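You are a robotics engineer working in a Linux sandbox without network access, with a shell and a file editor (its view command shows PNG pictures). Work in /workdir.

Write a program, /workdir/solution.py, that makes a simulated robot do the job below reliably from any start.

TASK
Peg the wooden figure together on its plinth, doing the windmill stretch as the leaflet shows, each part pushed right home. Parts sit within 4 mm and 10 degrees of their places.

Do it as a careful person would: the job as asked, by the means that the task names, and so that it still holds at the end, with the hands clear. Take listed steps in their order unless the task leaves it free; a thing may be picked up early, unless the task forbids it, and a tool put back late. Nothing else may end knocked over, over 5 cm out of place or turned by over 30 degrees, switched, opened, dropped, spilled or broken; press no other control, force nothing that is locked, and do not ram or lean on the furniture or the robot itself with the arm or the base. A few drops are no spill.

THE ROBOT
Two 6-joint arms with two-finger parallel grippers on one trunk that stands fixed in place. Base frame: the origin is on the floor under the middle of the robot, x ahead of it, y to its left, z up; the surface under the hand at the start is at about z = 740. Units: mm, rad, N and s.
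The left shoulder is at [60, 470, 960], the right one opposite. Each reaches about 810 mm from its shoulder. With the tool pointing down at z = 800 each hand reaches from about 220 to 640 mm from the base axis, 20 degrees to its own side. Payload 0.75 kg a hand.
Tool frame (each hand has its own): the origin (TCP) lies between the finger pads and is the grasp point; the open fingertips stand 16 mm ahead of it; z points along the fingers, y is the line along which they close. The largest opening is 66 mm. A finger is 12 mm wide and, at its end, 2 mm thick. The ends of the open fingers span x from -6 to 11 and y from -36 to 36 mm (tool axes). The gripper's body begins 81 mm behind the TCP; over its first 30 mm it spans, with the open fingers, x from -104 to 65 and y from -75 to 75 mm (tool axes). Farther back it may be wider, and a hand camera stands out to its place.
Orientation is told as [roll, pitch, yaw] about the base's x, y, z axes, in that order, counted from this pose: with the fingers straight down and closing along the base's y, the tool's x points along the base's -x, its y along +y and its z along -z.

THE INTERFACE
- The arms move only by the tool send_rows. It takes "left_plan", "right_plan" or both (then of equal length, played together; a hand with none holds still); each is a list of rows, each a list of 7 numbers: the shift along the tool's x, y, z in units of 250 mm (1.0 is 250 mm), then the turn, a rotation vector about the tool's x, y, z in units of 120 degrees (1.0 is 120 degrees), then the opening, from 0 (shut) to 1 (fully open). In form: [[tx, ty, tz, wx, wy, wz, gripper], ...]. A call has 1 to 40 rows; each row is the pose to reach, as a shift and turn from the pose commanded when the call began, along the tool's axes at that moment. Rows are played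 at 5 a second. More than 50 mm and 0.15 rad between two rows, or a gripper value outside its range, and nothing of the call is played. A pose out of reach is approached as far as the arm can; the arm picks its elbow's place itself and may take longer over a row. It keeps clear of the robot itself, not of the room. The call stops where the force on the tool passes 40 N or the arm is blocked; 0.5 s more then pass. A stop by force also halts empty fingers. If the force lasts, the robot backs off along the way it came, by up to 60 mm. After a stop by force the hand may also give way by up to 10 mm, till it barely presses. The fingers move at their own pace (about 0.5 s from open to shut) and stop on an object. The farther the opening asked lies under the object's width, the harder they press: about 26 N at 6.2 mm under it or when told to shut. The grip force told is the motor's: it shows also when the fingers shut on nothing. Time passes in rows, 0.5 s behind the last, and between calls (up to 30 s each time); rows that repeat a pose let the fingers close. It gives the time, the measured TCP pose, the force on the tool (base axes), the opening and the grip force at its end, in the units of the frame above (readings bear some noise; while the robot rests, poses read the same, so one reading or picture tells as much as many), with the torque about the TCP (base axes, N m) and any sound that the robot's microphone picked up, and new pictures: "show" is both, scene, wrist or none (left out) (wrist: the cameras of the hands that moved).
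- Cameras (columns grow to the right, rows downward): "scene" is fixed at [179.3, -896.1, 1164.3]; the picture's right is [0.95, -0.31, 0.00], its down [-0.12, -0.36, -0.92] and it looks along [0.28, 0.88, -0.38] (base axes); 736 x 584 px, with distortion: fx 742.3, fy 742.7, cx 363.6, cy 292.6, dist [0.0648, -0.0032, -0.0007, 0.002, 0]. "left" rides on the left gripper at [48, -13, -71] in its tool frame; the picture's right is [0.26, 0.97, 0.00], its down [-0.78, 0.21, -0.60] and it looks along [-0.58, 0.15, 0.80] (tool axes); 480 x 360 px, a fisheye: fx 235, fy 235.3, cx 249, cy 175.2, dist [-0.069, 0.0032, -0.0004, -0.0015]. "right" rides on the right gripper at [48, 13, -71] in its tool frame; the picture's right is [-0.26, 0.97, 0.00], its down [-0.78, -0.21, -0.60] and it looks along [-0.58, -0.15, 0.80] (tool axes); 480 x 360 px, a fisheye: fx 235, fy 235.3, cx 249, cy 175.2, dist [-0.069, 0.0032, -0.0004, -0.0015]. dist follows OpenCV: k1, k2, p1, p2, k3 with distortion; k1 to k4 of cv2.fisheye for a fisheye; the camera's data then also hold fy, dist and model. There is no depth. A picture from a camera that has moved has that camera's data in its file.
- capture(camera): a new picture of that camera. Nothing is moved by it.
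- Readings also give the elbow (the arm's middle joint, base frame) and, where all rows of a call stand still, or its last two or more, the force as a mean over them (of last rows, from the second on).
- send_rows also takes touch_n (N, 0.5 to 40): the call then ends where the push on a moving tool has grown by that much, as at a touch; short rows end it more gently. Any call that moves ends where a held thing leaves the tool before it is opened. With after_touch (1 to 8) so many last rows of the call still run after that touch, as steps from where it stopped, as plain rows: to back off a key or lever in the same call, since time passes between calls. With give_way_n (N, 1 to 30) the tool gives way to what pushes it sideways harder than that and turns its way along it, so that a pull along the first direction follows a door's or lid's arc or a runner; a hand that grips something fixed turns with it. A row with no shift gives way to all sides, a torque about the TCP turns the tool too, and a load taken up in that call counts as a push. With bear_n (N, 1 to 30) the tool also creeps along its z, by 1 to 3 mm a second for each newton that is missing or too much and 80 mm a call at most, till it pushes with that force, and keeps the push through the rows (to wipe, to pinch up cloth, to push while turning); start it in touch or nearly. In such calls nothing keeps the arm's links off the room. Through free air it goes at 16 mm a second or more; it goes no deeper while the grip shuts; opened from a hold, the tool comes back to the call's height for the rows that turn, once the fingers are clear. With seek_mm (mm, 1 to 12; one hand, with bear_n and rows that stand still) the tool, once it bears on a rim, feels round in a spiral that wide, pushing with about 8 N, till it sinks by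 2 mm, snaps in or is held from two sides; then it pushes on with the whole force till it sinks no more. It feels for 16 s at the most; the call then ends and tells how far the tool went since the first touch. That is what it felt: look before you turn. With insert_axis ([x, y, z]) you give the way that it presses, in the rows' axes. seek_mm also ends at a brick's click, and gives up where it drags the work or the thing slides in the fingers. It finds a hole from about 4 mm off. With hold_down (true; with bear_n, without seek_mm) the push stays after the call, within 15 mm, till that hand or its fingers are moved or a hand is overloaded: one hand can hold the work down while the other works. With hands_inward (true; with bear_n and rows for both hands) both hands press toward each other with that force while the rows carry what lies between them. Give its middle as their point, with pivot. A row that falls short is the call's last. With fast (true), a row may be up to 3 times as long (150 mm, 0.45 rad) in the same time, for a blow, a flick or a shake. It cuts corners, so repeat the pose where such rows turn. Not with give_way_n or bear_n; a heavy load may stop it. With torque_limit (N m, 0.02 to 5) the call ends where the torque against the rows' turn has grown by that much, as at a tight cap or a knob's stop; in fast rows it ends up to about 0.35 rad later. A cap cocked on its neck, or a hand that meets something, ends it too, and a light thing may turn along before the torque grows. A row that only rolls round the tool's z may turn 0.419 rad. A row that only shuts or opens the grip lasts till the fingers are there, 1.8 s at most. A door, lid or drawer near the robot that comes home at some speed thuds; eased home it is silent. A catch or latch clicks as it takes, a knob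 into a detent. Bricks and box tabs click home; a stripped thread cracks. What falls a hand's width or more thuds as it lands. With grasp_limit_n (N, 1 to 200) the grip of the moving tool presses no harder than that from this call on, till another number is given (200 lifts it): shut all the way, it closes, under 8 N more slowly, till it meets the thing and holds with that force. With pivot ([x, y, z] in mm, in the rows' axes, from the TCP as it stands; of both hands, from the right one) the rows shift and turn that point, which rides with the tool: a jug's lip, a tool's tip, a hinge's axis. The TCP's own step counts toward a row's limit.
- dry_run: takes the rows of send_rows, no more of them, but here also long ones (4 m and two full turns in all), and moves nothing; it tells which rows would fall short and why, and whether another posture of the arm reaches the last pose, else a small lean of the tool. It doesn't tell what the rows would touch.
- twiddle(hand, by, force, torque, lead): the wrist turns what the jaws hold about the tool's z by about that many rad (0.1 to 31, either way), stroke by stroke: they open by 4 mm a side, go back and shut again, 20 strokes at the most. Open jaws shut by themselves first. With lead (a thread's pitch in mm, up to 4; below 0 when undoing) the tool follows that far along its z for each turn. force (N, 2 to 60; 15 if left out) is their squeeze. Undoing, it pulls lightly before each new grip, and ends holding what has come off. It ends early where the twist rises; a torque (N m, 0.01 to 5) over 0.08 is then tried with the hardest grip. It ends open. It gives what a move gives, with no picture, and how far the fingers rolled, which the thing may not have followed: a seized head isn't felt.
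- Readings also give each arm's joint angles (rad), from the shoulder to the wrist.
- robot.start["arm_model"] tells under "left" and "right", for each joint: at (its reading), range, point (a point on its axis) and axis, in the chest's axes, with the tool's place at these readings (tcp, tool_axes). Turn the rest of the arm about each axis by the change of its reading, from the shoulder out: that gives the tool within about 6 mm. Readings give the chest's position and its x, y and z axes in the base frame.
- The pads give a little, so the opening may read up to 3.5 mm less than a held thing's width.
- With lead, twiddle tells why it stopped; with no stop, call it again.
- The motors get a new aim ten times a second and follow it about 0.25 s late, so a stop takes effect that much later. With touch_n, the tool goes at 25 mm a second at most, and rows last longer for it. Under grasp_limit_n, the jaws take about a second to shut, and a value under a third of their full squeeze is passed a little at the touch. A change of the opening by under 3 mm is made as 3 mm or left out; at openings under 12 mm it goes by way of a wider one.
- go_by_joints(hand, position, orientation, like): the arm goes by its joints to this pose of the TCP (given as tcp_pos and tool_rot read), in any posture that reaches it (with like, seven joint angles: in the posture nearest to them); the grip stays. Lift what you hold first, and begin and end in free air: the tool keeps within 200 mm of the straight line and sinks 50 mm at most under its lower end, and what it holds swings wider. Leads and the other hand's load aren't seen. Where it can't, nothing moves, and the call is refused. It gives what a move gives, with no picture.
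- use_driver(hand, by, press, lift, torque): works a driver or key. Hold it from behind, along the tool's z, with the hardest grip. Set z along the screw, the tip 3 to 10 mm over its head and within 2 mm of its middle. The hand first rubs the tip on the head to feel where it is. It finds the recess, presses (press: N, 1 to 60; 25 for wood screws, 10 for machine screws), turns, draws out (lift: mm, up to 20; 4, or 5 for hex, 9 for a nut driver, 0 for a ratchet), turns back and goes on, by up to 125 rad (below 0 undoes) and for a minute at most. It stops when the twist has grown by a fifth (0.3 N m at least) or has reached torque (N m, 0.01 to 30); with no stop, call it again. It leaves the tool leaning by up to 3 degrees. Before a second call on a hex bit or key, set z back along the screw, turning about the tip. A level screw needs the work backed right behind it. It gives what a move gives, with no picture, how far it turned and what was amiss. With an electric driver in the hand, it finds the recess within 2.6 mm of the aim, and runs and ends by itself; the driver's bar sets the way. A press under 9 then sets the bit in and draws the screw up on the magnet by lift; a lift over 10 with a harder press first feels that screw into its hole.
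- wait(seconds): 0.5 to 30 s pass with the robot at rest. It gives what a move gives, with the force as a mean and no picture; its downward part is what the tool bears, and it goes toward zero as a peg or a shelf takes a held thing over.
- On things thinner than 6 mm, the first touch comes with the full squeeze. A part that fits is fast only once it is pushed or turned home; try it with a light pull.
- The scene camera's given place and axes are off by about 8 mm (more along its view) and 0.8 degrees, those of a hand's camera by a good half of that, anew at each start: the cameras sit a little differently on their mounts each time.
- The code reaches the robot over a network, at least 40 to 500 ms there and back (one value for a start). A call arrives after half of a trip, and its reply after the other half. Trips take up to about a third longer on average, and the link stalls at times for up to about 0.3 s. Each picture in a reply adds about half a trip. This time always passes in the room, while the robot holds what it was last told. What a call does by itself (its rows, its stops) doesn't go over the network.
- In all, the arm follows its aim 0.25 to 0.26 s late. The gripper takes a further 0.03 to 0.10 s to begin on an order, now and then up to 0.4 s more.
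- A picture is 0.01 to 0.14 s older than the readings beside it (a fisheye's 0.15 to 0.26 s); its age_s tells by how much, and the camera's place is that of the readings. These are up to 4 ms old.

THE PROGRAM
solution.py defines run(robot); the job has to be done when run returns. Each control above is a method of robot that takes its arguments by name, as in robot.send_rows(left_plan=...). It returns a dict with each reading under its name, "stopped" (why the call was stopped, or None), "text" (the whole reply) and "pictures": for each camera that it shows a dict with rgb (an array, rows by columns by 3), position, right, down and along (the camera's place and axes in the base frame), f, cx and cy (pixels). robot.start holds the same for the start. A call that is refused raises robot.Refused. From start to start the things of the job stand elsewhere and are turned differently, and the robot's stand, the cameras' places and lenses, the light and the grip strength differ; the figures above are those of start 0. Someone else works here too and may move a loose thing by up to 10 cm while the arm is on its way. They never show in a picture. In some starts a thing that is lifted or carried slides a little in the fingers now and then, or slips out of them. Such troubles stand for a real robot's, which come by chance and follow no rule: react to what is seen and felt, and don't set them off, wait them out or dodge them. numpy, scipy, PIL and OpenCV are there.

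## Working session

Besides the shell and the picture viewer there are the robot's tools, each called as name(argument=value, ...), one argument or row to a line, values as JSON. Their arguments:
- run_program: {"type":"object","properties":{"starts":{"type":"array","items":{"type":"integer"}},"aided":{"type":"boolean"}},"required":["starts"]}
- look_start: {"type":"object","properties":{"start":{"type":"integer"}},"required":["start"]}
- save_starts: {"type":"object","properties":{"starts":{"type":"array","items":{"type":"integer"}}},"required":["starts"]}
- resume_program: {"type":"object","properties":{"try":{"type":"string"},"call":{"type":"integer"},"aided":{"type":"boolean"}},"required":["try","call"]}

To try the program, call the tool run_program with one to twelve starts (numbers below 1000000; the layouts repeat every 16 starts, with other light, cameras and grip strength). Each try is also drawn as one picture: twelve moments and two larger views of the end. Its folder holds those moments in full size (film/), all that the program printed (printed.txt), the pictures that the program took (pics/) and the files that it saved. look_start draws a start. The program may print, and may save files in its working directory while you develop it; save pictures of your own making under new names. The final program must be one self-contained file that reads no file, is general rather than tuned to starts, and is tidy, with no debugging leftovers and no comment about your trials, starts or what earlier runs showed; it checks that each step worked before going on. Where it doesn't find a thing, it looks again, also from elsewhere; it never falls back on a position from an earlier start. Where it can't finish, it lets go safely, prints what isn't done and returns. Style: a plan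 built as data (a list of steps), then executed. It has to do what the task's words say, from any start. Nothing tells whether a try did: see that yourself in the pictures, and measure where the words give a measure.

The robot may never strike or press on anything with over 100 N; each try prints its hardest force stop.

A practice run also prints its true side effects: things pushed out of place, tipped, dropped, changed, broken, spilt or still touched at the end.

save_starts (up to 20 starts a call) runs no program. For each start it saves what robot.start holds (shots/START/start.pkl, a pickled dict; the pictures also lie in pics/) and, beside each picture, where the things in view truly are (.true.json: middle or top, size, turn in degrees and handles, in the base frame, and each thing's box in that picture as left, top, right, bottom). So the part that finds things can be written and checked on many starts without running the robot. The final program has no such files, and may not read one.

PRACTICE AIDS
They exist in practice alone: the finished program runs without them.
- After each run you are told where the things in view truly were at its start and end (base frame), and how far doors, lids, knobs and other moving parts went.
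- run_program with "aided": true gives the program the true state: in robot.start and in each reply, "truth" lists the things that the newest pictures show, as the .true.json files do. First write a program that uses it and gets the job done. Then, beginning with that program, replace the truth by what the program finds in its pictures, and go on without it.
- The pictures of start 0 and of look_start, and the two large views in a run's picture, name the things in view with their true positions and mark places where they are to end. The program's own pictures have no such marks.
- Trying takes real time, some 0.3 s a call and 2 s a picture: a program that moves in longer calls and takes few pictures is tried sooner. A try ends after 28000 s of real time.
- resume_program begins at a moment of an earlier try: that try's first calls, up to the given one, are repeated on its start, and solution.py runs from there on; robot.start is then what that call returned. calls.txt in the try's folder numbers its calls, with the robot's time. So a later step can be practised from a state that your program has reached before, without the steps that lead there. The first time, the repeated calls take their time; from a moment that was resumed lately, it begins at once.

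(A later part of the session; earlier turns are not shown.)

View /workdir/runs/054_start191/film.png

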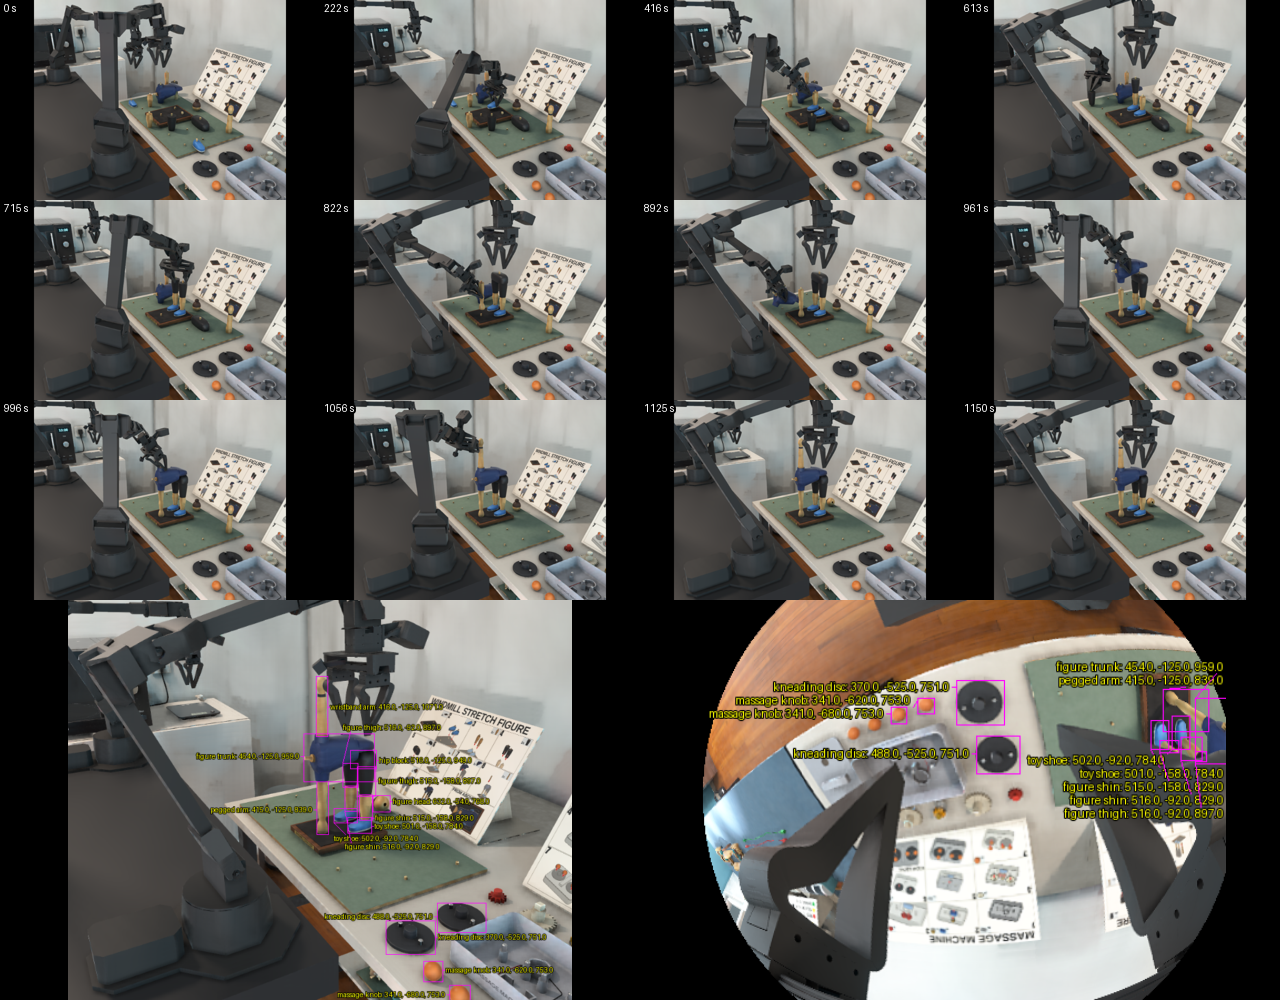

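```bash
cd /workdir && ls dev tools old && wc -l dev/*.py && cat dev/job.py
```

```text
dev:
__pycache__
arm.py
belief.py
built.py
cam.py
exp1.py
find.py
geom.py
handle.py
harness.py
holds.py
job.py
kit.py
lib.py
room.py
stub.txt
tap.py
world.py

old:
final_043.py
final_046.py
tools_v1

tools:
P.json
armfit.py
armfit2.py
ba.py
boardtest.py
bp.pkl
brief.py
build.py
calls.py
carries.pkl
ck.py
classview.py
dropdbg.py
drops.py
droptest.py
findtest.py
finger.pkl
fingerfit.py
fingerfit2.py
fitshape.py
fittrunk.py
foresee.py
greentest.py
headtest.py
hook_grip.py
hull.npy
insptest.py
lifts.py
mont.py
moves.py
ortho.py
ov.py
overhang.py
plantest.py
plays.py
plays2.py
plot.py
poses.pkl
pshapes.py
regtest.py
routeshow.py
routetest.py
rowsq.py
rt.sh
starttest.py
sub.py
summ.py
tiny.py
tries.py
trunks.py
tucktest.py
   198 dev/arm.py
   119 dev/belief.py
  2587 dev/built.py
   237 dev/cam.py
    70 dev/exp1.py
   340 dev/find.py
   242 dev/geom.py
   446 dev/handle.py
   145 dev/harness.py
   266 dev/holds.py
   256 dev/job.py
    96 dev/kit.py
    78 dev/lib.py
   206 dev/room.py
    39 dev/tap.py
   181 dev/world.py
  5506 total
from handle import *

# ---------------------------------------------------------------- the job


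class Step:
    """Peg a part of this kind at this place on the plinth, on the parts of these earlier steps."""

    def __init__(self, name, kind, place, *below):
        self.name, self.kind, self.place, self.below = name, kind, place, below


STEPS = [
    Step('left shoe', 'shoe', frame([55, 33, 18])),
    Step('right shoe', 'shoe', frame([55, -33, 18])),
    Step('left shin', 'shin', frame([55, 33, 42]), 'left shoe'),
    Step('right shin', 'shin', frame([55, -33, 42]), 'right shoe'),
    Step('left thigh', 'thigh', frame([55, 33, 108]), 'left shin'),
    Step('right thigh', 'thigh', frame([55, -33, 108]), 'right shin'),
    Step('hip block', 'hip block', frame([55, 0, 178]), 'left thigh', 'right thigh'),
    Step('pegged arm', 'pegged arm', frame([-45, 0, 18])),
    Step('trunk', 'trunk', frame([-45, 0, 152]), 'hip block', 'pegged arm'),
    Step('wristband arm', 'wristband arm', frame([-45, 0, 258]), 'trunk'),
    Step('head', 'head', frame([-45, 0, 152]) @ NECK, 'trunk'),
]
# The parts by which a leaning figure is best pulled upright.
HANDLES = ['pegged arm', 'hip block', 'thigh', 'shin', 'shoe', 'trunk', 'wristband arm', 'head']
MOST_MOVES, MOST_TROUBLES, MOST_REPEATS = 70, 30, 5


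class Job:
    """Works through the steps, one carry at a time, from what the world looks like after each."""

    def __init__(self, world):
        self.world, self.built, self.foreseen, self.troubles, self.finished = world, {}, set(), [], False

    def seat(self, step):
        return self.world.plinth.pose @ step.place

    def resting_on(self, step):
        return [each for each in self.built if step.name in each.below]

    def astray(self):
        """The built steps whose parts are not home."""
        return [step for step, part in self.built.items()
                if part not in self.world.figure() or not is_home(part.kind, part.pose, self.seat(step))]

    def undone(self):
        return [step for step in STEPS if step not in self.built or step in self.astray()]

    def last_step(self, part):
        return [step for step in STEPS if step.kind == part.kind][-1]

    def things_at(self, step, part):
        """What will stand about when this step comes, the part aside."""
        world, earlier = self.world, [each for each in STEPS[:STEPS.index(step)] if each not in self.built]
        kinds = {each.kind for each in earlier} - {step.kind}
        used = [thing for thing in world.loose() if thing.kind in kinds]
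        return standing(world, part, *used) + [Thing(world.belief, each.kind, self.seat(each)) for each in earlier]

    def put_by(self, part, avoid=()):
        """The cost and legs of setting the part down now where it can be fetched at its turn."""
        world, step = self.world, self.last_step(part)
        return plan_carry(world, part, self.seat(step), standing(world, part), self.things_at(step, part), avoid)

    def early_leg(self, step):
        """A carry that fetches a later part out of a corner that the growing figure would shut off, if there is one."""
        world = self.world
        for part in world.loose():
            last = self.last_step(part)
            if last is not step and part not in self.foreseen:
                self.foreseen.add(part)
                cost, _ = plan_carry(world, part, self.seat(last), self.things_at(last, part))
                if cost > 25:
                    cost_now, legs = self.put_by(part)
                    if cost_now < cost - 3:
                        return legs[0]
        return None

    def next_move(self, step):
        """The next move toward this step: of its own part, or of one that is in the way."""
        world, seat = self.world, self.seat(step)
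        parts = world.loose(step.kind)
        if not parts:
            raise Trouble(f'no {step.kind} is to be seen')
        plans = [plan_carry(world, part, seat, standing(world, part)) for part in parts]
        _, legs = min(plans, key=lambda plan: plan[0])
        if legs:
            return legs[0]
        for part in parts:
            things = standing(world, part)
            move = (plan_righting(world, part, things) or self.clearing_leg(part, seat)
                    or plan_righting(world, part, things, 0.4) or plan_shove(world, part, things))
            if move:
                return move
        raise Trouble(f'there is no way to carry the {step.kind}')

    def clearing_leg(self, part, seat):
        """A carry of another part that lets this one be fetched, if there is one."""
        world = self.world
        for other in sorted(world.loose(), key=lambda thing: np.linalg.norm(thing.middle - part.middle))[1:6]:
            _, legs = plan_carry(world, part, seat, standing(world, part, other))
            if legs or plan_righting(world, part, standing(world, part, other), 0.4):
                avoid = [other.middle, part.middle] + [leg.rest[:3, 3] for leg in legs[:-1]]
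                for leg in self.put_by(other, avoid)[1]:
                    return leg
        return None

    def carried_by(self, support, step):
        """Where the part of the step would be if it had swayed with the part that bears it."""
        pose, place = self.built[support].pose, support.place
        height = step.place[2, 3] - place[2, 3]
        return shifted(self.seat(step), (pose - self.seat(support))[:3] @ (0, 0, height, 1))

    def judge(self, views, step, guesses):
        """The pose of the step's part: its seat, unless another fits the views clearly better; None if it is gone."""
        world, part = self.world, self.built[step]
        known, seat = standing(world, part), nearest_spin(part.kind, part.pose, self.seat(step))
        poses, edges = zip(trace_alone(views, part.kind, seat, doubt(0.7, 0.007), known),
                           refit(world, views, part, guesses))
        at_home, elsewhere = Clues(world, views, known).fit(part.kind, np.array(poses)) + edges
        if at_home > max(0.1, elsewhere - 0.3):
            return seat
        near = np.abs(off_seat(part.kind, poses[1], seat)) < (20, 40, 0.35)
        return poses[1] if elsewhere > 0.4 and near.all() else None

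    def inspect(self):
        """Looks closely at what is built, and takes back the steps whose parts have come off."""
        world, views, steps, gone = self.world, [], sorted(self.built, key=STEPS.index), []
        for part in self.built.values():
            part.loosen(doubt(3, 0.03))
        for _ in range(2):
            views += look_at(world, np.mean([part.middle for part in self.built.values()], 0), 300, views)
        for arm in world.arms.values():
            park(world, arm)
        views += world.look('scene')
        tracked = {step: part.pose for step, part in self.built.items()}
        for step in steps:
            self.put_home(step)
        for step in steps:
            swayed = [self.carried_by(each, step) for each in steps if each.name in step.below]
            pose = self.judge(views, step, [tracked[step], *swayed])
            if pose is None:
                gone.append(step)
            else:
                self.built[step].put(world.plinth, pose, doubt(0.7, 0.01))
        for step in reversed(steps):
            above = self.resting_on(step)
            if any(step in gone or each not in self.astray() for each in above):
                self.put_home(step)
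            elif step in gone:
                world.things.remove(self.built.pop(step))
        return views

    def put_home(self, step):
        part = self.built[step]
        part.put(self.world.plinth, nearest_spin(part.kind, part.pose, self.seat(step)), doubt(0.5, 0.007))

    def check(self):
        """Sees whether all parts still stand where they stood, and finds those that do not."""
        world = self.world
        slipped = [step for step, part in self.built.items() if part not in world.things]
        for step in slipped:
            # It may have fallen onto its peg.
            self.built[step] = world.add(step.kind, world.plinth, self.seat(step), doubt(1, 0.01))
        self.built = {step: part for step, part in self.built.items() if part in world.figure()}
        for part in world.loose():
            part.loosen(doubt([0.3, 0.3, 0], [0, 0, 0.01]))
        views = world.look('scene')
        follow_plinth(world)
        for part in [part for part in world.loose() if world.lacks(part)]:
            world.things.remove(part)
        if slipped or self.astray() or any(map(world.lacks, world.figure())) or len(self.built) == len(STEPS):
            views = self.inspect()
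        if missing(world):
            take_stock(world, views)

    def mend(self):
        """Brings home the lowest part that stands proud, or else the leaning figure by its best handle."""
        def rank(step):
            proud = off_seat(step.kind, self.built[step].pose, self.seat(step))[0] > 5
            return (0, STEPS.index(step)) if proud else (1, HANDLES.index(step.kind))

        world = self.world
        for step in sorted(self.astray(), key=rank):
            part = self.built[step]
            leg = plan_hold(world, part, standing(world, part), HOLDS[step.kind], lambda hold: hold.cost)
            if leg is not None:
                world.failed_grips.append((leg.arm, leg.hold))
                return reseat(world, leg, step.place, not self.resting_on(step))
        raise Trouble('the figure leans and cannot be reached')

    def advance(self, step):
        world = self.world
        leg = self.early_leg(step) or self.next_move(step)
        if isinstance(leg, Shove):
            return shove(world, leg)
        world.failed_grips.append((leg.arm, leg.hold))
        take(world, leg)
        if leg.final:
            self.built[step] = leg.part
            peg_on(world, leg.arm, step.place)
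        elif leg.rest is None:
            put_away(world, leg.arm)
        else:
            set_down(world, leg.arm, leg.rest)
        world.failed_grips.pop()

    def clear_hands(self):
        for arm in self.world.arms.values():
            for _ in range(2):
                if self.attempt(lambda: clear_hand(self.world, arm)):
                    break

    def attempt(self, action):
        """Does something, and tells whether it went without trouble."""
        try:
            action()
            return True
        except (Trouble, self.world.robot.Refused, ValueError) as trouble:
            print(f'trouble: {trouble}')
            self.troubles.append((len(self.built), str(trouble)))
            return False

    def hopeless(self):
        repeats = max(map(self.troubles.count, self.troubles), default=0)
        return len(self.troubles) > MOST_TROUBLES or repeats > MOST_REPEATS

    def move_on(self):
        self.check()
        self.finished = not self.undone()
        if self.astray():
            self.mend()
        elif self.undone():
            self.advance(self.undone()[0])

    def work(self):
        world = self.world
        while not self.hopeless() and not self.attempt(lambda: survey(world)):
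            pass
        for _ in range(MOST_MOVES):
            if self.finished or self.hopeless():
                break
            if not self.attempt(self.move_on):
                self.clear_hands()
        if world.board is not None:
            self.clear_hands()
        for arm in world.arms.values():
            if arm.held is not None:
                self.attempt(lambda: let_down(world, arm))


def run(robot):
    job = Job(World(robot))
    job.work()
    print('the figure is built' if job.finished else 'not done: ' + ', '.join(step.name for step in job.undone()))
```

```bash
cd /workdir && cp -r dev /tmp/dev_054 && cat dev/holds.py && cat tools/foresee.py
```

```text
from room import *

# ---------------------------------------------------------------- ways to hold the parts

UP = np.array([0, 0, 1.0])
DOWN = np.diag([-1.0, 1, -1])
PAD, SHALLOW, TIP = np.array([[2, 0, 5], [3, 0, 10], [3.6, 0, 12]])
BACK, RISE, SWEEP = 50, 32, 45


class Hold:
    """Where the tool stands in a part's frame, how wide the part is there, and how ill it suits pegging."""

    def __init__(self, at, width, tilt, cost, heading=0, flip=False, pad=PAD, spare=18):
        R = rot_z(np.radians(heading)) @ rot_y(-np.radians(tilt)) @ DOWN @ rot_z(np.pi * flip)
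        self.tool, self.width, self.cost = frame(at - R @ pad, R), width, cost
        self.opening = min(FULL_OPENING, width + spare)
        self.risk = 2 * flip + 4 * np.isinf(cost) + (18 - spare) / 2


def holds_at(at, width, tilts, best, extra=0, heading=0, pad=PAD):
    return [Hold(at, width, tilt, extra + abs(tilt - best) / 12 + 3 * flip, heading, flip, pad)
            for tilt in tilts for flip in (False, True)]


def holds_by_peg(height, headings=(0,), tilts=(10, 30, 45, 60)):
    """Holds with the fingertips on the peg that a part has on top: good for carrying only."""
    return [Hold((0, 0, height + 8.2), 8, tilt, np.inf, heading, pad=TIP) for tilt in tilts for heading in headings]


def holds_of_trunk(tilts, height):
    """The trunk widens toward its weight, so the fingertips' leading corners go as far along it as they open."""
    return [Hold((33, 0, height), 64.7, tilt, abs(tilt - 30) / 12 + 3 * flip, 0, flip,
                 np.array([8.8 if flip == (tilt < 90) else -1.6, 0, 16])) for tilt in tilts for flip in (False, True)]


HOLDS = {
    'shoe': holds_at((-2, 0, 16.5), 29, range(-45, 46, 15), 35) + holds_by_peg(24, range(0, 360, 20)),
    'shin': holds_at((0, 0, 46), 31, range(0, 121, 15), 45) + holds_by_peg(66),
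    'thigh': holds_at((0, 0, 48), 40, range(0, 121, 15), 45) + holds_by_peg(70),
    'hip block': holds_at((0, 0, 19), 46, range(0, 51, 10), 30, heading=90) + holds_by_peg(34, range(0, 180, 20)),
    'pegged arm': (holds_at((0, 0, 66), 22, range(45, 106, 15), 60)
                   + holds_at((0, 0, 114), 26, range(15, 76, 15), 60, 3)
                   + holds_at((0, 0, 66), 22, range(45, 106, 15), 60, 2, pad=SHALLOW)),
    'trunk': holds_of_trunk(range(15, 56, 10), 50),
    'wristband arm': (holds_at((0, 0, 62), 22, range(45, 106, 15), 60)
                      + holds_at((0, 0, 62), 22, range(45, 106, 15), 60, 2, pad=SHALLOW)),
    'head': holds_at((0, 0, 26), 42, range(0, 106, 15), 30),
}


def holds_across(kind, heights):
    """Shallow holds across a round part that lies."""
    loft = SHAPES[kind].lofts[0]
    widths = 2 * np.interp(heights, loft.levels, loft.outlines[:, 0, 0])
    kinds = [(range(45, 151, 15), 0, SHALLOW, 18), (range(45, 151, 8), 0, TIP, 12), (range(49, 151, 8), 5, TIP, 12)]
    return [Hold((0, 0, z), width, tilt, np.inf, heading, False, pad, spare)
            for z, width in zip(heights, widths) for tilts, heading, pad, spare in kinds for tilt in tilts]


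def holds_on_faces(at, width, pointing):
    """Holds with the fingertips on the underside and the top of a part that lies on its side."""
    holds = [Hold((0, 0, 0), width, tilt, np.inf, 0, flip, TIP)
             for tilt in range(-45, 46, 15) for flip in (False, True)]
    for hold in holds:
        hold.tool = frame(at, rot_z(np.radians(pointing - 90)) @ rot_x(np.pi / 2)) @ hold.tool
    return holds


# Further holds, which only serve to pick up a part that has fallen.
AROUND = range(0, 360, 15)
RIGHTING_HOLDS = {
    'shoe': (holds_at((-2, 0, 10), 30, range(60, 301, 20), 0, pad=SHALLOW)
             + holds_by_peg(24, AROUND, (75, 90, 105, 120))
             + holds_on_faces((0, 9.5, 12), 24, -90) + holds_on_faces((0, -9.5, 12), 24, 90)),
    'shin': holds_across('shin', (8, 30, 46, 60)),
    'thigh': holds_across('thigh', (10, 28, 46, 62)),
    'hip block': (holds_at((0, 0, 12), 45, range(60, 181, 15), 0, heading=90, pad=SHALLOW)
                  + holds_at((0, 0, 12), 45, range(105, 166, 15), 0, heading=-90, pad=SHALLOW)
                  + holds_by_peg(34, AROUND[:12], (75, 90, 105))
                  + [hold for y in (-16, 16) for side in (-1, 1)
                     for hold in holds_on_faces((10 * side, y, 17), 34, 90 + 90 * side)]),
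    'pegged arm': holds_across('pegged arm', (8, 36, 66, 92, 120)),
    'trunk': holds_by_peg(106, AROUND, (30, 50, 70, 90)) + holds_of_trunk(range(70, 171, 10), 76),
    'wristband arm': holds_across('wristband arm', (14, 38, 62, 90, 109)),
    'head': holds_across('head', (22,)),
}
RESTS = {kind: frame([0, 0, 7.45], rot_y(np.radians(28.85))) if kind == 'trunk' else np.eye(4) for kind in HOLDS}
SPINS = {kind: frame(R=rot_z(np.arange(count) * 2 * np.pi / count))
         for kind in HOLDS for count in [36 if kind in ROUND else 2 if kind == 'hip block' else 1]}


def reach_costs(arm, kind, tools, way, daring=0):
    """The postures for coming, holding and lifting at each of these tool frames, and how awkward they are."""
    shifts = [np.zeros(3), -tools[..., :3, 2] * BACK, way * RISE]
    q = arm.joints_for(np.stack([shifted(tools, shift) for shift in shifts], -3))
    margin, toil = joint_margin(q).min(-1), overload(q[..., 2, :], kind)
    twist = 0.5 * np.abs(q[..., 0, 3]) + 0.2 * np.abs(q[..., 0, 5])
    costs = 20 * np.maximum(0, 0.3 - margin) + twist + 10 * toil * (1 + toil / 2)
    return q, np.where((margin > -0.08 * daring) & (np.ptp(q, axis=-2).max(-1) < 0.8), costs, np.inf)


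def stance(world, things, arm, kind, tools, opening, way, daring=0):
    """The cost and the index of the best of these tool frames for taking or leaving a part among the things.

    With daring, up to 1, it may do with less room and go nearer to the ends of the arm's reach.
    """
    q, costs = reach_costs(arm, kind, tools, way, daring)
    best, least = (np.inf, None), 2 - 5 * daring
    for i in np.argsort(costs):
        if costs[i] >= best[0]:
            break
        points, radii = arm.balls(np.concatenate([q[i], (q[i, :1] + q[i, 1:]) / 2]), opening)
        palm, fingers = radii > 0, points[:, radii == 0]
        room = room_for(world, things, points[:, palm], radii[palm]).min() - 3
        if room > least and room_for(world, things, fingers, 0).min() > least:
            room = min(room, room_for(world, things, fingers + 7 * UP, 0).min() + 3)
            best = min(best, (costs[i] + 10 * (max(0, 15 - room) / 12) ** 2, i), key=lambda found: found[0])
    return best


def free_rests(world, things, kind, rest):
    """Poses in which such a part can rest like this on the board among the things, and how hemmed in it is there."""
    rest = shifted(rest, -carry(rest, SHAPES[kind].centre) * (1, 1, 0))
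    turns = np.radians(np.arange(0, 360 / len(SPINS[kind]) if rest[2, 2] > 0.99 else 360, 20))
    spots = np.stack(np.meshgrid(np.arange(-125, 180, 20), np.arange(-280, 281, 20), 0), -1).reshape(-1, 1, 3)
    places = (frame(spots, rot_z(turns)) @ rest).reshape(-1, 4, 4)
    foot = thinned(SKINS[kind][carry(rest, SKINS[kind])[:, 2] < 9], 8)
    low = carry(places, foot)[..., :2]
    inside = (BOARD_HALF - np.abs(low - BOARD_MIDDLE)).min((1, 2)) > 5
    off_stubs = SHAPES[kind].distance(carry(inverse(places), np.c_[STUBS, np.full(len(STUBS), 5)])).min(1) > 10
    poses = world.board.pose @ places[inside & off_stubs]
    skin, others = thinned(SKINS[kind], 14), [thing for thing in things if thing is not world.board]
    room = np.concatenate([np.minimum(room_from(things, carry(shifted(some, 12 * UP), skin), 0),
                                      room_from(others, carry(some, foot), 0)) for some in np.array_split(poses, 40)])
    return poses[room > 8], np.maximum(0, 16 - room[room > 8]) / 3


def falling_risk(world, things, points, radius):
    """How likely a part of this size that tips over at each of these points is to hit something or leave the board."""
    edge = (BOARD_HALF - np.abs(carry(inverse(world.board.pose), points)[:, :2] - BOARD_MIDDLE)).min(1)
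    others = np.concatenate([carry(thing.pose, thinned(SKINS[thing.kind], 20))
                             for thing in things if thing is not world.board])
    return np.maximum(0, 40 + radius - np.minimum(edge, cdist(points[:, :2], others[:, :2]).min(1))) / 5


class Leg:
    """One carry: this arm takes the part by this hold to its seat if final, and else to the rest or any free spot."""

    def __init__(self, part, arm, hold, spin, rest=None, final=False):
        self.part, self.arm, self.hold, self.spin, self.rest, self.final = part, arm, hold, spin, rest, final


def plan_hold(world, part, things, holds, rate, daring=0):
    """The best way to take the part where it is, by one of these holds as rate() prices them, if there is one."""
    best, spins = (np.inf, None), SPINS[part.kind]
    for hold in sorted(holds, key=rate):
        for arm in world.arms.values():
            extra = rate(hold) + 6 * world.failed_grips.count((arm, hold))
            if extra < best[0]:
                tools, way = part.pose @ spins @ hold.tool, UP * (part.carrier is world.board)
                cost, i = stance(world, things, arm, part.kind, tools, hold.opening, way, daring)
                if cost + extra < best[0]:
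                    best = cost + extra, Leg(part, arm, hold, spins[i])
    return best[1]


def plan_righting(world, part, things, daring=0):
    """A way to take a fallen part so that the hand can turn it as nearly upright as may be, if there is one."""
    def rate(hold):
        return 8 * max(0.9, slant(-(RESTS[part.kind] @ hold.tool)[:3, 2])) + hold.risk / 2

    if slant(part.pose[:3, 2]) < 0.65:
        return None
    return plan_hold(world, part, things, HOLDS[part.kind] + RIGHTING_HOLDS[part.kind], rate, daring)


class Shove:
    """A sweep of this arm's shut fingers from a tool frame, given in the part's frame, along a shift."""

    def __init__(self, part, arm, tool, shift):
        self.part, self.arm, self.tool, self.shift = part, arm, tool, shift


def plan_shove(world, part, things):
    """A way to shove a part that cannot be taken toward the robot and away from the things, if there is one."""
    rng, skin, count = world.rng, carry(part.pose, SKINS[part.kind]), 300
    ways = rot_z(rng.uniform(0, 2 * np.pi, count))[:, :, 0]
    rooms = room_from(things, skin + ways[:, None, None] * np.linspace(0, SWEEP, 5)[:, None, None] + 5 * UP, 0)
    after = carry(inverse(world.board.pose), part.middle + SWEEP * ways)[:, :2]
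    others = np.concatenate([carry(thing.pose, SKINS[thing.kind]) for thing in things if thing is not world.board])
    gains = (np.minimum(cdist(part.middle + SWEEP * ways, others).min(1), 90) - SWEEP * ways[:, 0]
             - 3 * np.maximum(0, np.abs(after - BOARD_MIDDLE) - BOARD_HALF + 40).sum(1) + rng.normal(0, 8, count))
    for i in sorted(np.flatnonzero(rooms.min(1) > min(rooms[0, 0], 2) - 1), key=lambda i: -gains[i]):
        for arm in list(world.arms.values()) * 6:
            x, y, _ = part.middle - arm.shoulder
            heading, tilt, roll = rng.normal(np.arctan2(y, x), 0.5), rng.uniform(0, 1.1), rng.normal(0, 0.7)
            R = rot_z(heading) @ rot_y(-tilt) @ DOWN @ rot_z(roll)
            spot = (part.middle + skin[rng.integers(len(skin))]) / 2
            tools = frame(spot - R @ (4, 0, 16) - ways[i] * np.arange(0, 70, 3)[:, None], R)
            fingers = carry(tools, hand_balls(0)[len(PALM):, :3])
            tool = tools[np.argmax(room_from([part], fingers, 0) > 5)]
            shifts = np.r_[np.outer((-BACK, -20), R[:, 2]), np.outer((0, 0.5, 1), ways[i] * SWEEP)]
            q = arm.joints_for(shifted(tool, shifts))
            if joint_margin(q).min() > 0.02 and np.ptp(q, axis=0).max() < 0.8:
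                points, radii = arm.balls(q, 0)
                if min(room_for(world, things, points, radii).min(), room_from([part], points[:3], radii).min()) > 3:
                    return Shove(part, arm, inverse(part.pose) @ tool, ways[i] * SWEEP)
    return None


def plan_carry(world, part, seat, now, later=None, avoid=()):
    """The cost and the legs of the best way to bring the part to its seat.

    It is taken from among the things of now. With later, it is first put by, away from the points to avoid,
    to be fetched from among those things.
    """
    grips = [(arm, hold) for arm in world.arms.values() for hold in HOLDS[part.kind]]
    around = now if later is None else now + [thing for thing in later if thing not in now]
    rests, hemmed = free_rests(world, around, part.kind, RESTS[part.kind])
    poses = np.concatenate([[part.pose, seat], rests])
    ways = np.array([UP, seat[:3, 2]] + [UP] * len(rests))
    spins = SPINS[part.kind]
    costs = np.array([reach_costs(arm, part.kind, poses[:, None] @ spins @ hold.tool, ways[:, None])[1].min(1)
                      for arm, hold in grips])
    extras = np.zeros_like(costs) + [[hold.risk / 2] for _, hold in grips]
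    extras[:, 0] += [6 * world.failed_grips.count(grip) for grip in grips]
    extras[:, 1] += [hold.cost for _, hold in grips]
    extras[:, 2:] += 5 + hemmed + np.maximum(0, 150 - cdist(rests[:, :3, 3], np.reshape(avoid, (-1, 3)))).sum(1) / 3
    chosen = {}
    for _ in range(1500):
        total, path = cheapest(costs + extras, later is not None)
        if np.isinf(total):
            break
        unchecked = [edge for edge in path[:1] + path[::-1] if edge not in chosen]
        if not unchecked:
            return total, [Leg(part, *grips[grip], spins[chosen[grip, start]], poses[end], end == 1)
                           for (grip, start), (_, end) in zip(path[::2], path[1::2])]
        for grip, at in unchecked:
            arm, hold = grips[grip]
            things = now if at == 0 else around if at > 1 else later or now
            tools = poses[at] @ spins @ hold.tool
            costs[grip, at], chosen[grip, at] = stance(world, things, arm, part.kind, tools, hold.opening, ways[at])
            if np.isinf(costs[grip, at]):
                break
    return np.inf, []


def cheapest(costs, by_a_rest):
    """The best path of (grip, pose) pairs from pose 0 to pose 1, through up to two of the other poses."""
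    taken, history, best = costs[:, 0], [], (np.inf, [])
    for legs in range(1, 4 if costs.shape[1] > 2 else 2):
        if legs > 1:
            left = taken[:, None] + costs[:, 2:]
            again = left.min(0) + costs[:, 2:]
            history.append((left, again))
            taken = again.min(1)
        grip = np.argmin(taken + costs[:, 1])
        total, path = taken[grip] + costs[grip, 1], [(grip, 1)]
        for left, again in reversed(history):
            rest = np.argmin(again[grip])
            path = [(np.argmin(left[:, rest]), rest + 2), (grip, rest + 2)] + path
            grip = path[0][0]
        if total < best[0] and (legs > 1 or not by_a_rest):
            best = total, [(grip, 0)] + path
    return best
"""foresee.py RUN: foreseen cost of each loose part at each checkpoint."""
import sys,glob; sys.path[:0]=['/workdir/dev']
from harness import *
class T: pass
for ck in sorted(glob.glob(f'/workdir/runs/{sys.argv[1]}/ck_*.pkl')):
    job=restore(T(),ck); w=job.world; out=[]
    for p in w.loose():
        if len(sys.argv)>2 and p.kind not in sys.argv[2:]: continue
        last=job.last_step(p)
        if not all(b in [s.name for s in STEPS] for b in last.below): continue
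        c,legs=plan_carry(w,p,job.seat(last),job.things_at(last,p))
        out.append('%s %.0f(%d)'%(p.kind,c,len(legs))+(' by %.0f %s'%(job.put_by(p)[0],carry(inverse(w.board.pose),p.middle)) if len(sys.argv)>2 else ''))
    print(ck[-7:-4],*out,flush=True)
```

```bash
cd /workdir && cat dev/handle.py
```

```text
from find import *

# ---------------------------------------------------------------- taking and setting down


def watch(world, part, *cameras):
    """Looks at the part, and seeks it close by if it is not where it was believed to be; tells whether it was seen."""
    views = world.look(*cameras)
    share, count = world.seen(part)
    if share > 0.4 or count <= 10:
        return True
    pose, found = refit(world, views, part, [part.pose])
    if found < max(0.33, share + 0.1):
        return share > 0.25
    world.belief.retract()
    part.put(part.carrier, pose, doubt(2, 0.04))
    world.absorb(views)
    return True


def expect(world, part, *cameras):
    if not watch(world, part, *cameras):
        if part.carrier is world.board:
            world.things.remove(part)
        raise Trouble(f'the {part.kind} is not where it should be')


def steer(world, arm, part, goal, within, tries):
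    """Goes to the tool frame that goal() gives, looking and correcting till it is this near."""
    for attempt in range(tries):
        middle, (shift, angle) = part.middle, stride(arm.pose, goal())
        if shift + 30 * angle < within:
            break
        if attempt:
            world.inch(arm, goal(), 0.035)
        else:
            world.glide(arm, goal(), 8)
        expect(world, part, arm.hand)
        if np.linalg.norm(part.middle - middle) > 6:
            raise Trouble(f'the {part.kind} gave way to the hand')


def stand_off(world, arm, tool):
    """The nearest posture with ample room, or else the roomiest, with the tool drawn straight back from this frame."""
    postures = arm.joints_for(shifted(tool, -np.arange(0, 50, 10)[:, None] * tool[:3, 2]))
    postures = postures[joint_margin(postures) >= min(0, joint_margin(postures[0]))]
    return postures[np.argmax(np.minimum(room_of(world, arm, postures), ROOMY))]


def approach(world, arm, part, place, opening):
    """Brings the tool, opened this wide, to this frame on the part."""
    def tool(back):
        return part.pose @ place @ frame([0, 0, -back])

    park(world, world.other(arm))
    arm.opening_asked = opening
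    planned = tool(BACK)
    travel(world, arm, stand_off(world, arm, planned))
    part.loosen(doubt([1.5, 1.5, 0.3], [0.01, 0.01, 0.04]))
    expect(world, part, arm.hand)
    shift, angle = stride(planned, tool(BACK))
    if shift + 50 * angle > 15:
        raise Trouble(f'the {part.kind} lies otherwise than it seemed')
    for back, within, tries in ((BACK, 7, 2), (22, 3.5, 3), (0, 1.8, 4)):
        steer(world, arm, part, lambda: tool(back), within, tries)


def shove(world, plan):
    """Shoves a part along; where it ends up has to be found anew."""
    arm = plan.arm
    approach(world, arm, plan.part, plan.tool, 0)
    world.things.remove(plan.part)
    world.inch(arm, shifted(arm.pose, plan.shift))
    world.glide(arm, shifted(arm.pose @ frame([0, 0, -BACK]), -plan.shift / 4))
    park(world, arm)


def grasp(world, leg):
    arm, hold, part = leg.arm, leg.hold, leg.part
    approach(world, arm, part, leg.spin @ hold.tool, hold.opening)
    world.set_fingers(arm, 0)
    world.set_fingers(arm, 0)
    if not (-1.6 if hold.width > 60 else -5) < arm.opening - hold.width < 4:
        raise Trouble(f'the fingers missed the {part.kind}')
    arm.held, arm.taken_from = part, part.carrier
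    part.put(arm, part.pose, doubt(2, 0.04))
    expect(world, part, arm.hand)


def hoist(world, arm, goal):
    """Raises the tool to the goal, without the shoulder if that is overloaded."""
    world.inch(arm, goal, np.inf if overload(arm.q, kind_held(arm)) else 0)


def lift(world, arm, way=UP):
    """Draws the held part straight off what it stands on."""
    start = arm.pose
    for far in (3, 7, 12):
        world.inch(arm, shifted(start, far * way))
    arm.taken_from = None
    hoist(world, arm, shifted(start, RISE * way))


def take(world, leg):
    """Grasps the part and lifts it till it hangs free, also if it swings in the fingers."""
    arm, part = leg.arm, leg.part
    grasp(world, leg)
    lift(world, arm)
    for _ in range(7):
        part.loosen(doubt(1.5, 0.04))
        watch(world, part, arm.hand)
        if carry(part.pose, SKINS[part.kind])[:, 2].min() > world.board.pose[2, 3] + 10:
            break
        hoist(world, arm, shifted(arm.pose, 20 * UP))


def holding(part, pose):
    """The tool frame that puts the held part in this pose."""
    return pose @ inverse(part.place)


def mouth_from(part, pose):
    """Where the part's mouth is, counted from where it would be in this pose."""
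    return carry(part.pose - pose, mouth_of(part.kind))


def bring_over(world, arm, goal, way):
    """Carries the held part over the pose that goal() gives, spun about its hole as suits the arm; gives the spin."""
    part, spins = arm.held, SPINS[arm.held.kind]
    tools = holding(part, goal() @ spins)
    _, best = stance(world, standing(world), arm, part.kind, tools, arm.opening + 12, way, daring=1)
    if best is None:
        raise Trouble(f'the {part.kind} lies badly in the hand')
    travel(world, arm, arm.joints_for(holding(part, shifted(goal(), way * (RISE + 6)) @ spins[best])))
    part.loosen(doubt(2, 0.05))
    watch(world, part, arm.hand, 'scene')
    return spins[best]


def hover(world, arm, pose, within):
    """Inches the held part to the pose till the readings put it there, without bearing down on what stops it."""
    for _ in range(4):
        miss = mouth_from(arm.held, pose)
        if np.linalg.norm(miss * (1, 1, 0.4)) < within and stride(arm.held.pose, pose)[1] < 0.04:
            break
        lead = world.inch(arm, holding(arm.held, pose))
        if mouth_from(arm.held, pose)[2] > 4:
            arm.slack = lead


def line_up(world, arm, goal, height, within):
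    """Brings the held part to this height over the pose that goal() gives; tells whether it was seen there.

    The shoulder is set first, well above, to the angle that it should have where the part touches down.
    """
    part = arm.held

    def tool(above):
        return holding(part, shifted(goal(), (height + above) * UP))

    for attempt in range(6):
        askew = stride(arm.pose_at(arm.joints_near(tool(-3), arm.q[1])), tool(-3))[1] > 0.012 * (1 + attempt ** 2 / 4)
        if askew:
            world.move(arm, [arm.joints_near(tool(8), world.line(arm, tool(-3))[-1, 1])], 6)
        else:
            hover(world, arm, shifted(goal(), (height + 1.5) * UP), 2 * within)
        before = mouth_from(part, goal())
        part.loosen(doubt(0.4, 0.008))
        seen = watch(world, part, arm.hand, 'scene')
        if not askew and np.linalg.norm(mouth_from(part, goal()) - before) < 2 * within:
            break
    hover(world, arm, shifted(goal(), height * UP), within)
    return seen


def lower(world, arm, pose, heights):
    """Inches the held part down to these heights over the pose, till something stops it; gives the height reached."""
    for height in heights:
        lead = world.inch(arm, holding(arm.held, shifted(pose, height * UP)))
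        reached = mouth_from(arm.held, pose)[2]
        if reached > height + 2.3:
            arm.slack = lead
            break
    return reached


def let_go(world, arm, carrier, pose, deviations):
    """Opens the hand and draws it off; the part is left about at this pose."""
    part, wide = arm.held, arm.opening > 60
    world.set_fingers(arm, arm.opening + 16)
    part.put(carrier, pose, deviations)
    arm.held = arm.taken_from = None
    if wide:
        # The fingers barely clear the trunk: they slide down and along it, to where it is narrower, before they rise.
        start = arm.pose
        for shift in ((-5, 0, -8), (-16, 0, -6), (-18, 0, 10)):
            world.inch(arm, shifted(start, pose[:3, :3] @ shift))
        hoist(world, arm, shifted(arm.pose, (BACK - 10) * UP))
    else:
        world.glide(arm, arm.pose @ frame([0, 0, -BACK]))
    return part


def set_down(world, arm, pose):
    place = inverse(world.board.pose) @ pose
    place = place @ bring_over(world, arm, lambda: world.board.pose @ place, UP)
    line_up(world, arm, lambda: world.board.pose @ place, 6, 1.5)
    lower(world, arm, world.board.pose @ place, (2, -1, -3))
    place[:2, 3] = (inverse(world.board.pose) @ arm.held.pose)[:2, 3]
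    part = let_go(world, arm, world.board, world.board.pose @ place, STANDING if place[2, 2] > 0.99 else doubt(2, 0.04))
    expect(world, part, arm.hand)


def spare_rest(world, arm, daring):
    """A free spot for the held part: as it should stand, or as nearly so as the hand can, to tip over by itself."""
    part, things, best = arm.held, standing(world), (np.inf, None)
    pointing = holding(part, RESTS[part.kind])[:3, 2]
    for angle in (0, np.pi / 2) if part.kind in ROUND else np.arange(0, slant(-pointing) + 0.15, 0.15):
        rest = frame(R=turn(angle * unit(np.cross(UP, pointing)))) @ RESTS[part.kind]
        height = 12 * max(0, daring - 1) - carry(rest, part.shape.points)[:, 2].min()
        rests, extras = free_rests(world, things, part.kind, shifted(rest, height * UP))
        if angle or daring > 1:
            extras += 60 * angle + falling_risk(world, things, carry(rests, part.shape.centre), part.shape.radius)
        tools = holding(part, rests[:, None] @ SPINS[part.kind])
        costs = reach_costs(arm, part.kind, tools, UP)[1].min(1, initial=np.inf) + extras
        for i in np.argsort(costs)[:150]:
            if costs[i] >= best[0]:
                break
            cost = stance(world, things, arm, part.kind, tools[i], arm.opening + 16, UP, min(daring, 1))[0] + extras[i]
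            best = min(best, (cost, rests[i]), key=lambda found: found[0])
    return best[1]


def put_away(world, arm):
    """Sets the held part down on a free spot; if need be with little room, or from just above the board."""
    for daring in (0, 0.7, 1.5, 2.5):
        rest = spare_rest(world, arm, daring)
        if rest is not None:
            return set_down(world, arm, rest)
    raise Trouble(f'there is no place for the {arm.held.kind}')


def clear_hand(world, arm):
    """Empties the hand and takes it aside."""
    part = arm.held
    if part is not None:
        world.set_fingers(arm, 0)
        if arm.opening < EMPTY:
            world.things.remove(part)
            arm.held = arm.taken_from = None
        elif arm.taken_from is not None:
            let_go(world, arm, arm.taken_from, part.pose, doubt(2, 0.04))
        else:
            if room_from(standing(world), carry(part.pose, SKINS[part.kind]), 0) < 8:
                on_neck = part.kind == 'head' and part.middle[2] > world.board.pose[2, 3] + 150
                lift(world, arm, part.pose[:3, 2] if on_neck else UP)
            put_away(world, arm)
    if arm.opening_asked == 0:
        world.set_fingers(arm, arm.opening + 24)
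    if room_of(world, arm, arm.q[None])[0] < 15:
        back_off(world, arm)
    park(world, arm)


def let_down(world, arm):
    """The last resort: lowers what the hand holds till it touches something, and leaves it there."""
    depth = carry(arm.held.pose, SKINS[arm.held.kind])[:, 2].min() - world.board.pose[2, 3] + 20
    world.send(arm, arm.rows(arm.q, world.line(arm, shifted(arm.pose, -min(depth, 380) * UP))), touch_n=8)
    let_go(world, arm, world.board, arm.held.pose, doubt(5, 0.1))


def back_off(world, arm):
    """Draws the empty hand out of a tight place, straight back if that is clear."""
    ways = unit([-arm.pose[:3, 2], UP - arm.pose[:3, 2], UP])
    postures = arm.joints_for(shifted(arm.pose, ways[:, None] * np.linspace(8, BACK, 4)[:, None]))
    rooms = [room_of(world, arm, q).mean() if joint_margin(q).min() > -0.1 else -np.inf for q in postures]
    best = np.argmax(np.array(rooms) + (4, 2, 0))
    if np.isfinite(rooms[best]):
        world.move(arm, postures[best], 8)
        world.look(arm.hand, 'scene')


# ---------------------------------------------------------------- pegging


def nearest_spin(kind, pose, seat):
    """The seat, turned about its peg as such a part in this pose is, as far as it may be turned."""
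    seats = seat @ SPINS[kind]
    return seats[np.argmax((seats[:, :3, :3] * pose[:3, :3]).sum((1, 2)))]


def off_seat(kind, pose, seat):
    """How far the holes of such a part stand proud of their pegs' feet, how far aside, and how far it leans."""
    place = inverse(nearest_spin(kind, pose, seat)) @ pose
    shifts = carry(place, HOLES[kind]) - HOLES[kind]
    return shifts[:, 2].max(), np.linalg.norm(shifts[:, :2], axis=1).max(), np.linalg.norm(place[:2, 2])


def is_home(kind, pose, seat):
    proud, aside, lean = off_seat(kind, pose, seat)
    return abs(proud) < 3 and aside < 3.5 and lean < 0.11


def next_aim(misses):
    """Where a peg most likely stands, counted from where it is seen, after the hole has missed it at these points."""
    spots = np.mgrid[-3:3.1:0.25, -3:3.1:0.25].reshape(2, -1).T

    def catches(points):
        return 0.85 * np.exp(-(cdist(np.reshape(points, (-1, 2)), spots) / 1.1) ** 4)

    odds = np.exp(-np.square(spots).sum(1) / 2.5) * np.prod(1 - catches(misses), 0)
    return np.r_[spots[np.argmax(catches(spots) @ odds)], 0]


def push_home(world, arm, seat, aim=0):
    """Lowers the held part along its peg, presses it down and eases off; tells whether it is home."""
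    part = arm.held
    lower(world, arm, shifted(seat(), aim), (3, 0, -1.5))
    eased = arm.q + arm.slack
    world.follow(arm, eased + np.array([0, 2, 4, 4, 4, 0, 0])[:, None] * arm.strain(-UP))
    part.loosen(doubt(1.5, 0.04))
    world.plinth.loosen(doubt([0.3, 0.3, 0], [0, 0, 0.002]))
    expect(world, part, arm.hand, 'scene')
    proud, aside, _ = off_seat(part.kind, part.pose, seat())
    return proud < 4 and aside < 5


def draw_up(world, arm, seat):
    """Draws the held part up till it is clear of its peg."""
    part = arm.held
    start, proud = part.pose, min(PEG_LENGTH, mouth_from(part, seat())[2])
    for far in np.arange(PEG_LENGTH + 4 - proud, 0, -5)[::-1]:
        world.inch(arm, holding(part, shifted(start, far * UP)))
    arm.taken_from = None


def fit_upright(world, arm, seat):
    """Feels for the upright peg with light touches, and pushes the held part home on it."""
    part, misses = arm.held, []
    for _ in range(12):
        aim = next_aim(misses)
        if not line_up(world, arm, lambda: shifted(seat(), aim), PEG_LENGTH + 2.5, 0.5):
            raise Trouble(f'the {part.kind} is not to be seen in the hand')
        entered = lower(world, arm, shifted(seat(), aim), [PEG_LENGTH - 5]) < PEG_LENGTH - 2.3
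        misses.append(mouth_from(part, seat())[:2])
        if entered and push_home(world, arm, seat, aim):
            return
        draw_up(world, arm, seat)
    raise Trouble(f'the {part.kind} does not go on')


def watch_neck(world, arm):
    """Looks at the held head and at the figure, which sways at the least push; gives the frame of its neck."""
    arm.held.loosen(doubt(0.25, 0.005))
    arm.held.loosen_about(PAD, (0.01, 0.04, 0.01))
    for part in world.figure():
        if part.kind != 'shoe':
            part.loosen(doubt([2, 1, 0.3], 0.006 if part.kind in ('trunk', 'wristband arm') else 0.02))
    expect(world, arm.held, arm.hand, 'scene')
    return next(part.pose @ NECK for part in world.figure() if part.kind == 'trunk')


def face_neck(world, arm, seat):
    """Brings the hole of the held head exactly before the neck."""
    head = arm.held
    world.glide(arm, holding(head, seat() @ frame([0, 0, NECK_LENGTH + 8])), 6)
    for _ in range(7):
        neck = watch_neck(world, arm)
        proud, aside, _ = off_seat('head', head.pose, neck)
        if aside < 0.7 and proud < NECK_LENGTH + 5.5:
            break
        world.inch(arm, holding(head, frame(carry(neck, [0, 0, NECK_LENGTH + 3]), seat()[:3, :3])), 0.06, 40)


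def slide_along(world, arm, seat, end):
    """Slides the held head along the neck till it is this far from home; tells whether it got there.

    Where it binds, the figure gives way; the head is then eased round about till the figure springs back.
    """
    head, neck, binds = arm.held, watch_neck(world, arm), 0
    proud = off_seat('head', head.pose, neck)[0]
    way, line = np.sign(end - proud), (inverse(seat()) @ neck)[:2, 3] * (proud > NECK_LENGTH)
    for _ in range(22):
        easing = rot_z(2.4 * binds - 2.4)[:2, :2] @ (inverse(seat()[:3, :3]) @ UP)[:2] * min(binds, 1 + binds / 12)
        depth = way * min(way * off_seat('head', head.pose, seat())[0] + 4, way * proud + 7, way * end + 2)
        world.inch(arm, holding(head, seat() @ frame([*(line + easing), depth])), 0.06, 40)
        neck = watch_neck(world, arm)
        before, proud = proud, off_seat('head', head.pose, neck)[0]
        if way * (end - proud) < 0.6 or (way * (end - proud) < 1.6 and binds > 1):
            return True
        binds = binds + 1 if way * (proud - before) < 1 else 0
    return False


def draw_off_neck(world, arm, seat):
    slide_along(world, arm, seat, NECK_LENGTH + 3)
    arm.taken_from = None


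def fit_head(world, arm, seat):
    for _ in range(3):
        face_neck(world, arm, seat)
        if slide_along(world, arm, seat, 0):
            return
        draw_off_neck(world, arm, seat)
    raise Trouble('the head does not go on')


def leave_home(world, arm, seat):
    """Lets the part go on its seat and looks at it."""
    part = let_go(world, arm, world.plinth, seat(), doubt(2, 0.03))
    expect(world, part, arm.hand, 'scene')
    if is_home(part.kind, part.pose, seat()):
        part.put(world.plinth, seat(), doubt(0.3, 0.004) * (1 + 3 * (part.kind == 'head')))


def peg_on(world, arm, place):
    """Pegs the held part at this place on the plinth."""
    def seat():
        return world.plinth.pose @ place

    place = place @ bring_over(world, arm, seat, seat()[:3, 2])
    if follow_plinth(world):
        place = place @ bring_over(world, arm, seat, seat()[:3, 2])
    (fit_head if arm.held.kind == 'head' else fit_upright)(world, arm, seat)
    leave_home(world, arm, seat)


def reseat(world, leg, place, bare):
    """Takes hold of a built part that leans or stands proud, and brings it home with all that it is pegged to."""
    def seat():
        return world.plinth.pose @ place

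    arm, part = leg.arm, leg.part
    grasp(world, leg)
    place = inverse(world.plinth.pose) @ nearest_spin(part.kind, part.pose, seat())
    if part.kind == 'head':
        home, draw_off = slide_along(world, arm, seat, 0), draw_off_neck
    else:
        world.glide(arm, holding(part, shifted(seat(), max(0, mouth_from(part, seat())[2]) * UP)), 3)
        home, draw_off = push_home(world, arm, seat), draw_up
    if home or not bare:
        leave_home(world, arm, seat)
    else:
        draw_off(world, arm, seat)
        peg_on(world, arm, place)
```

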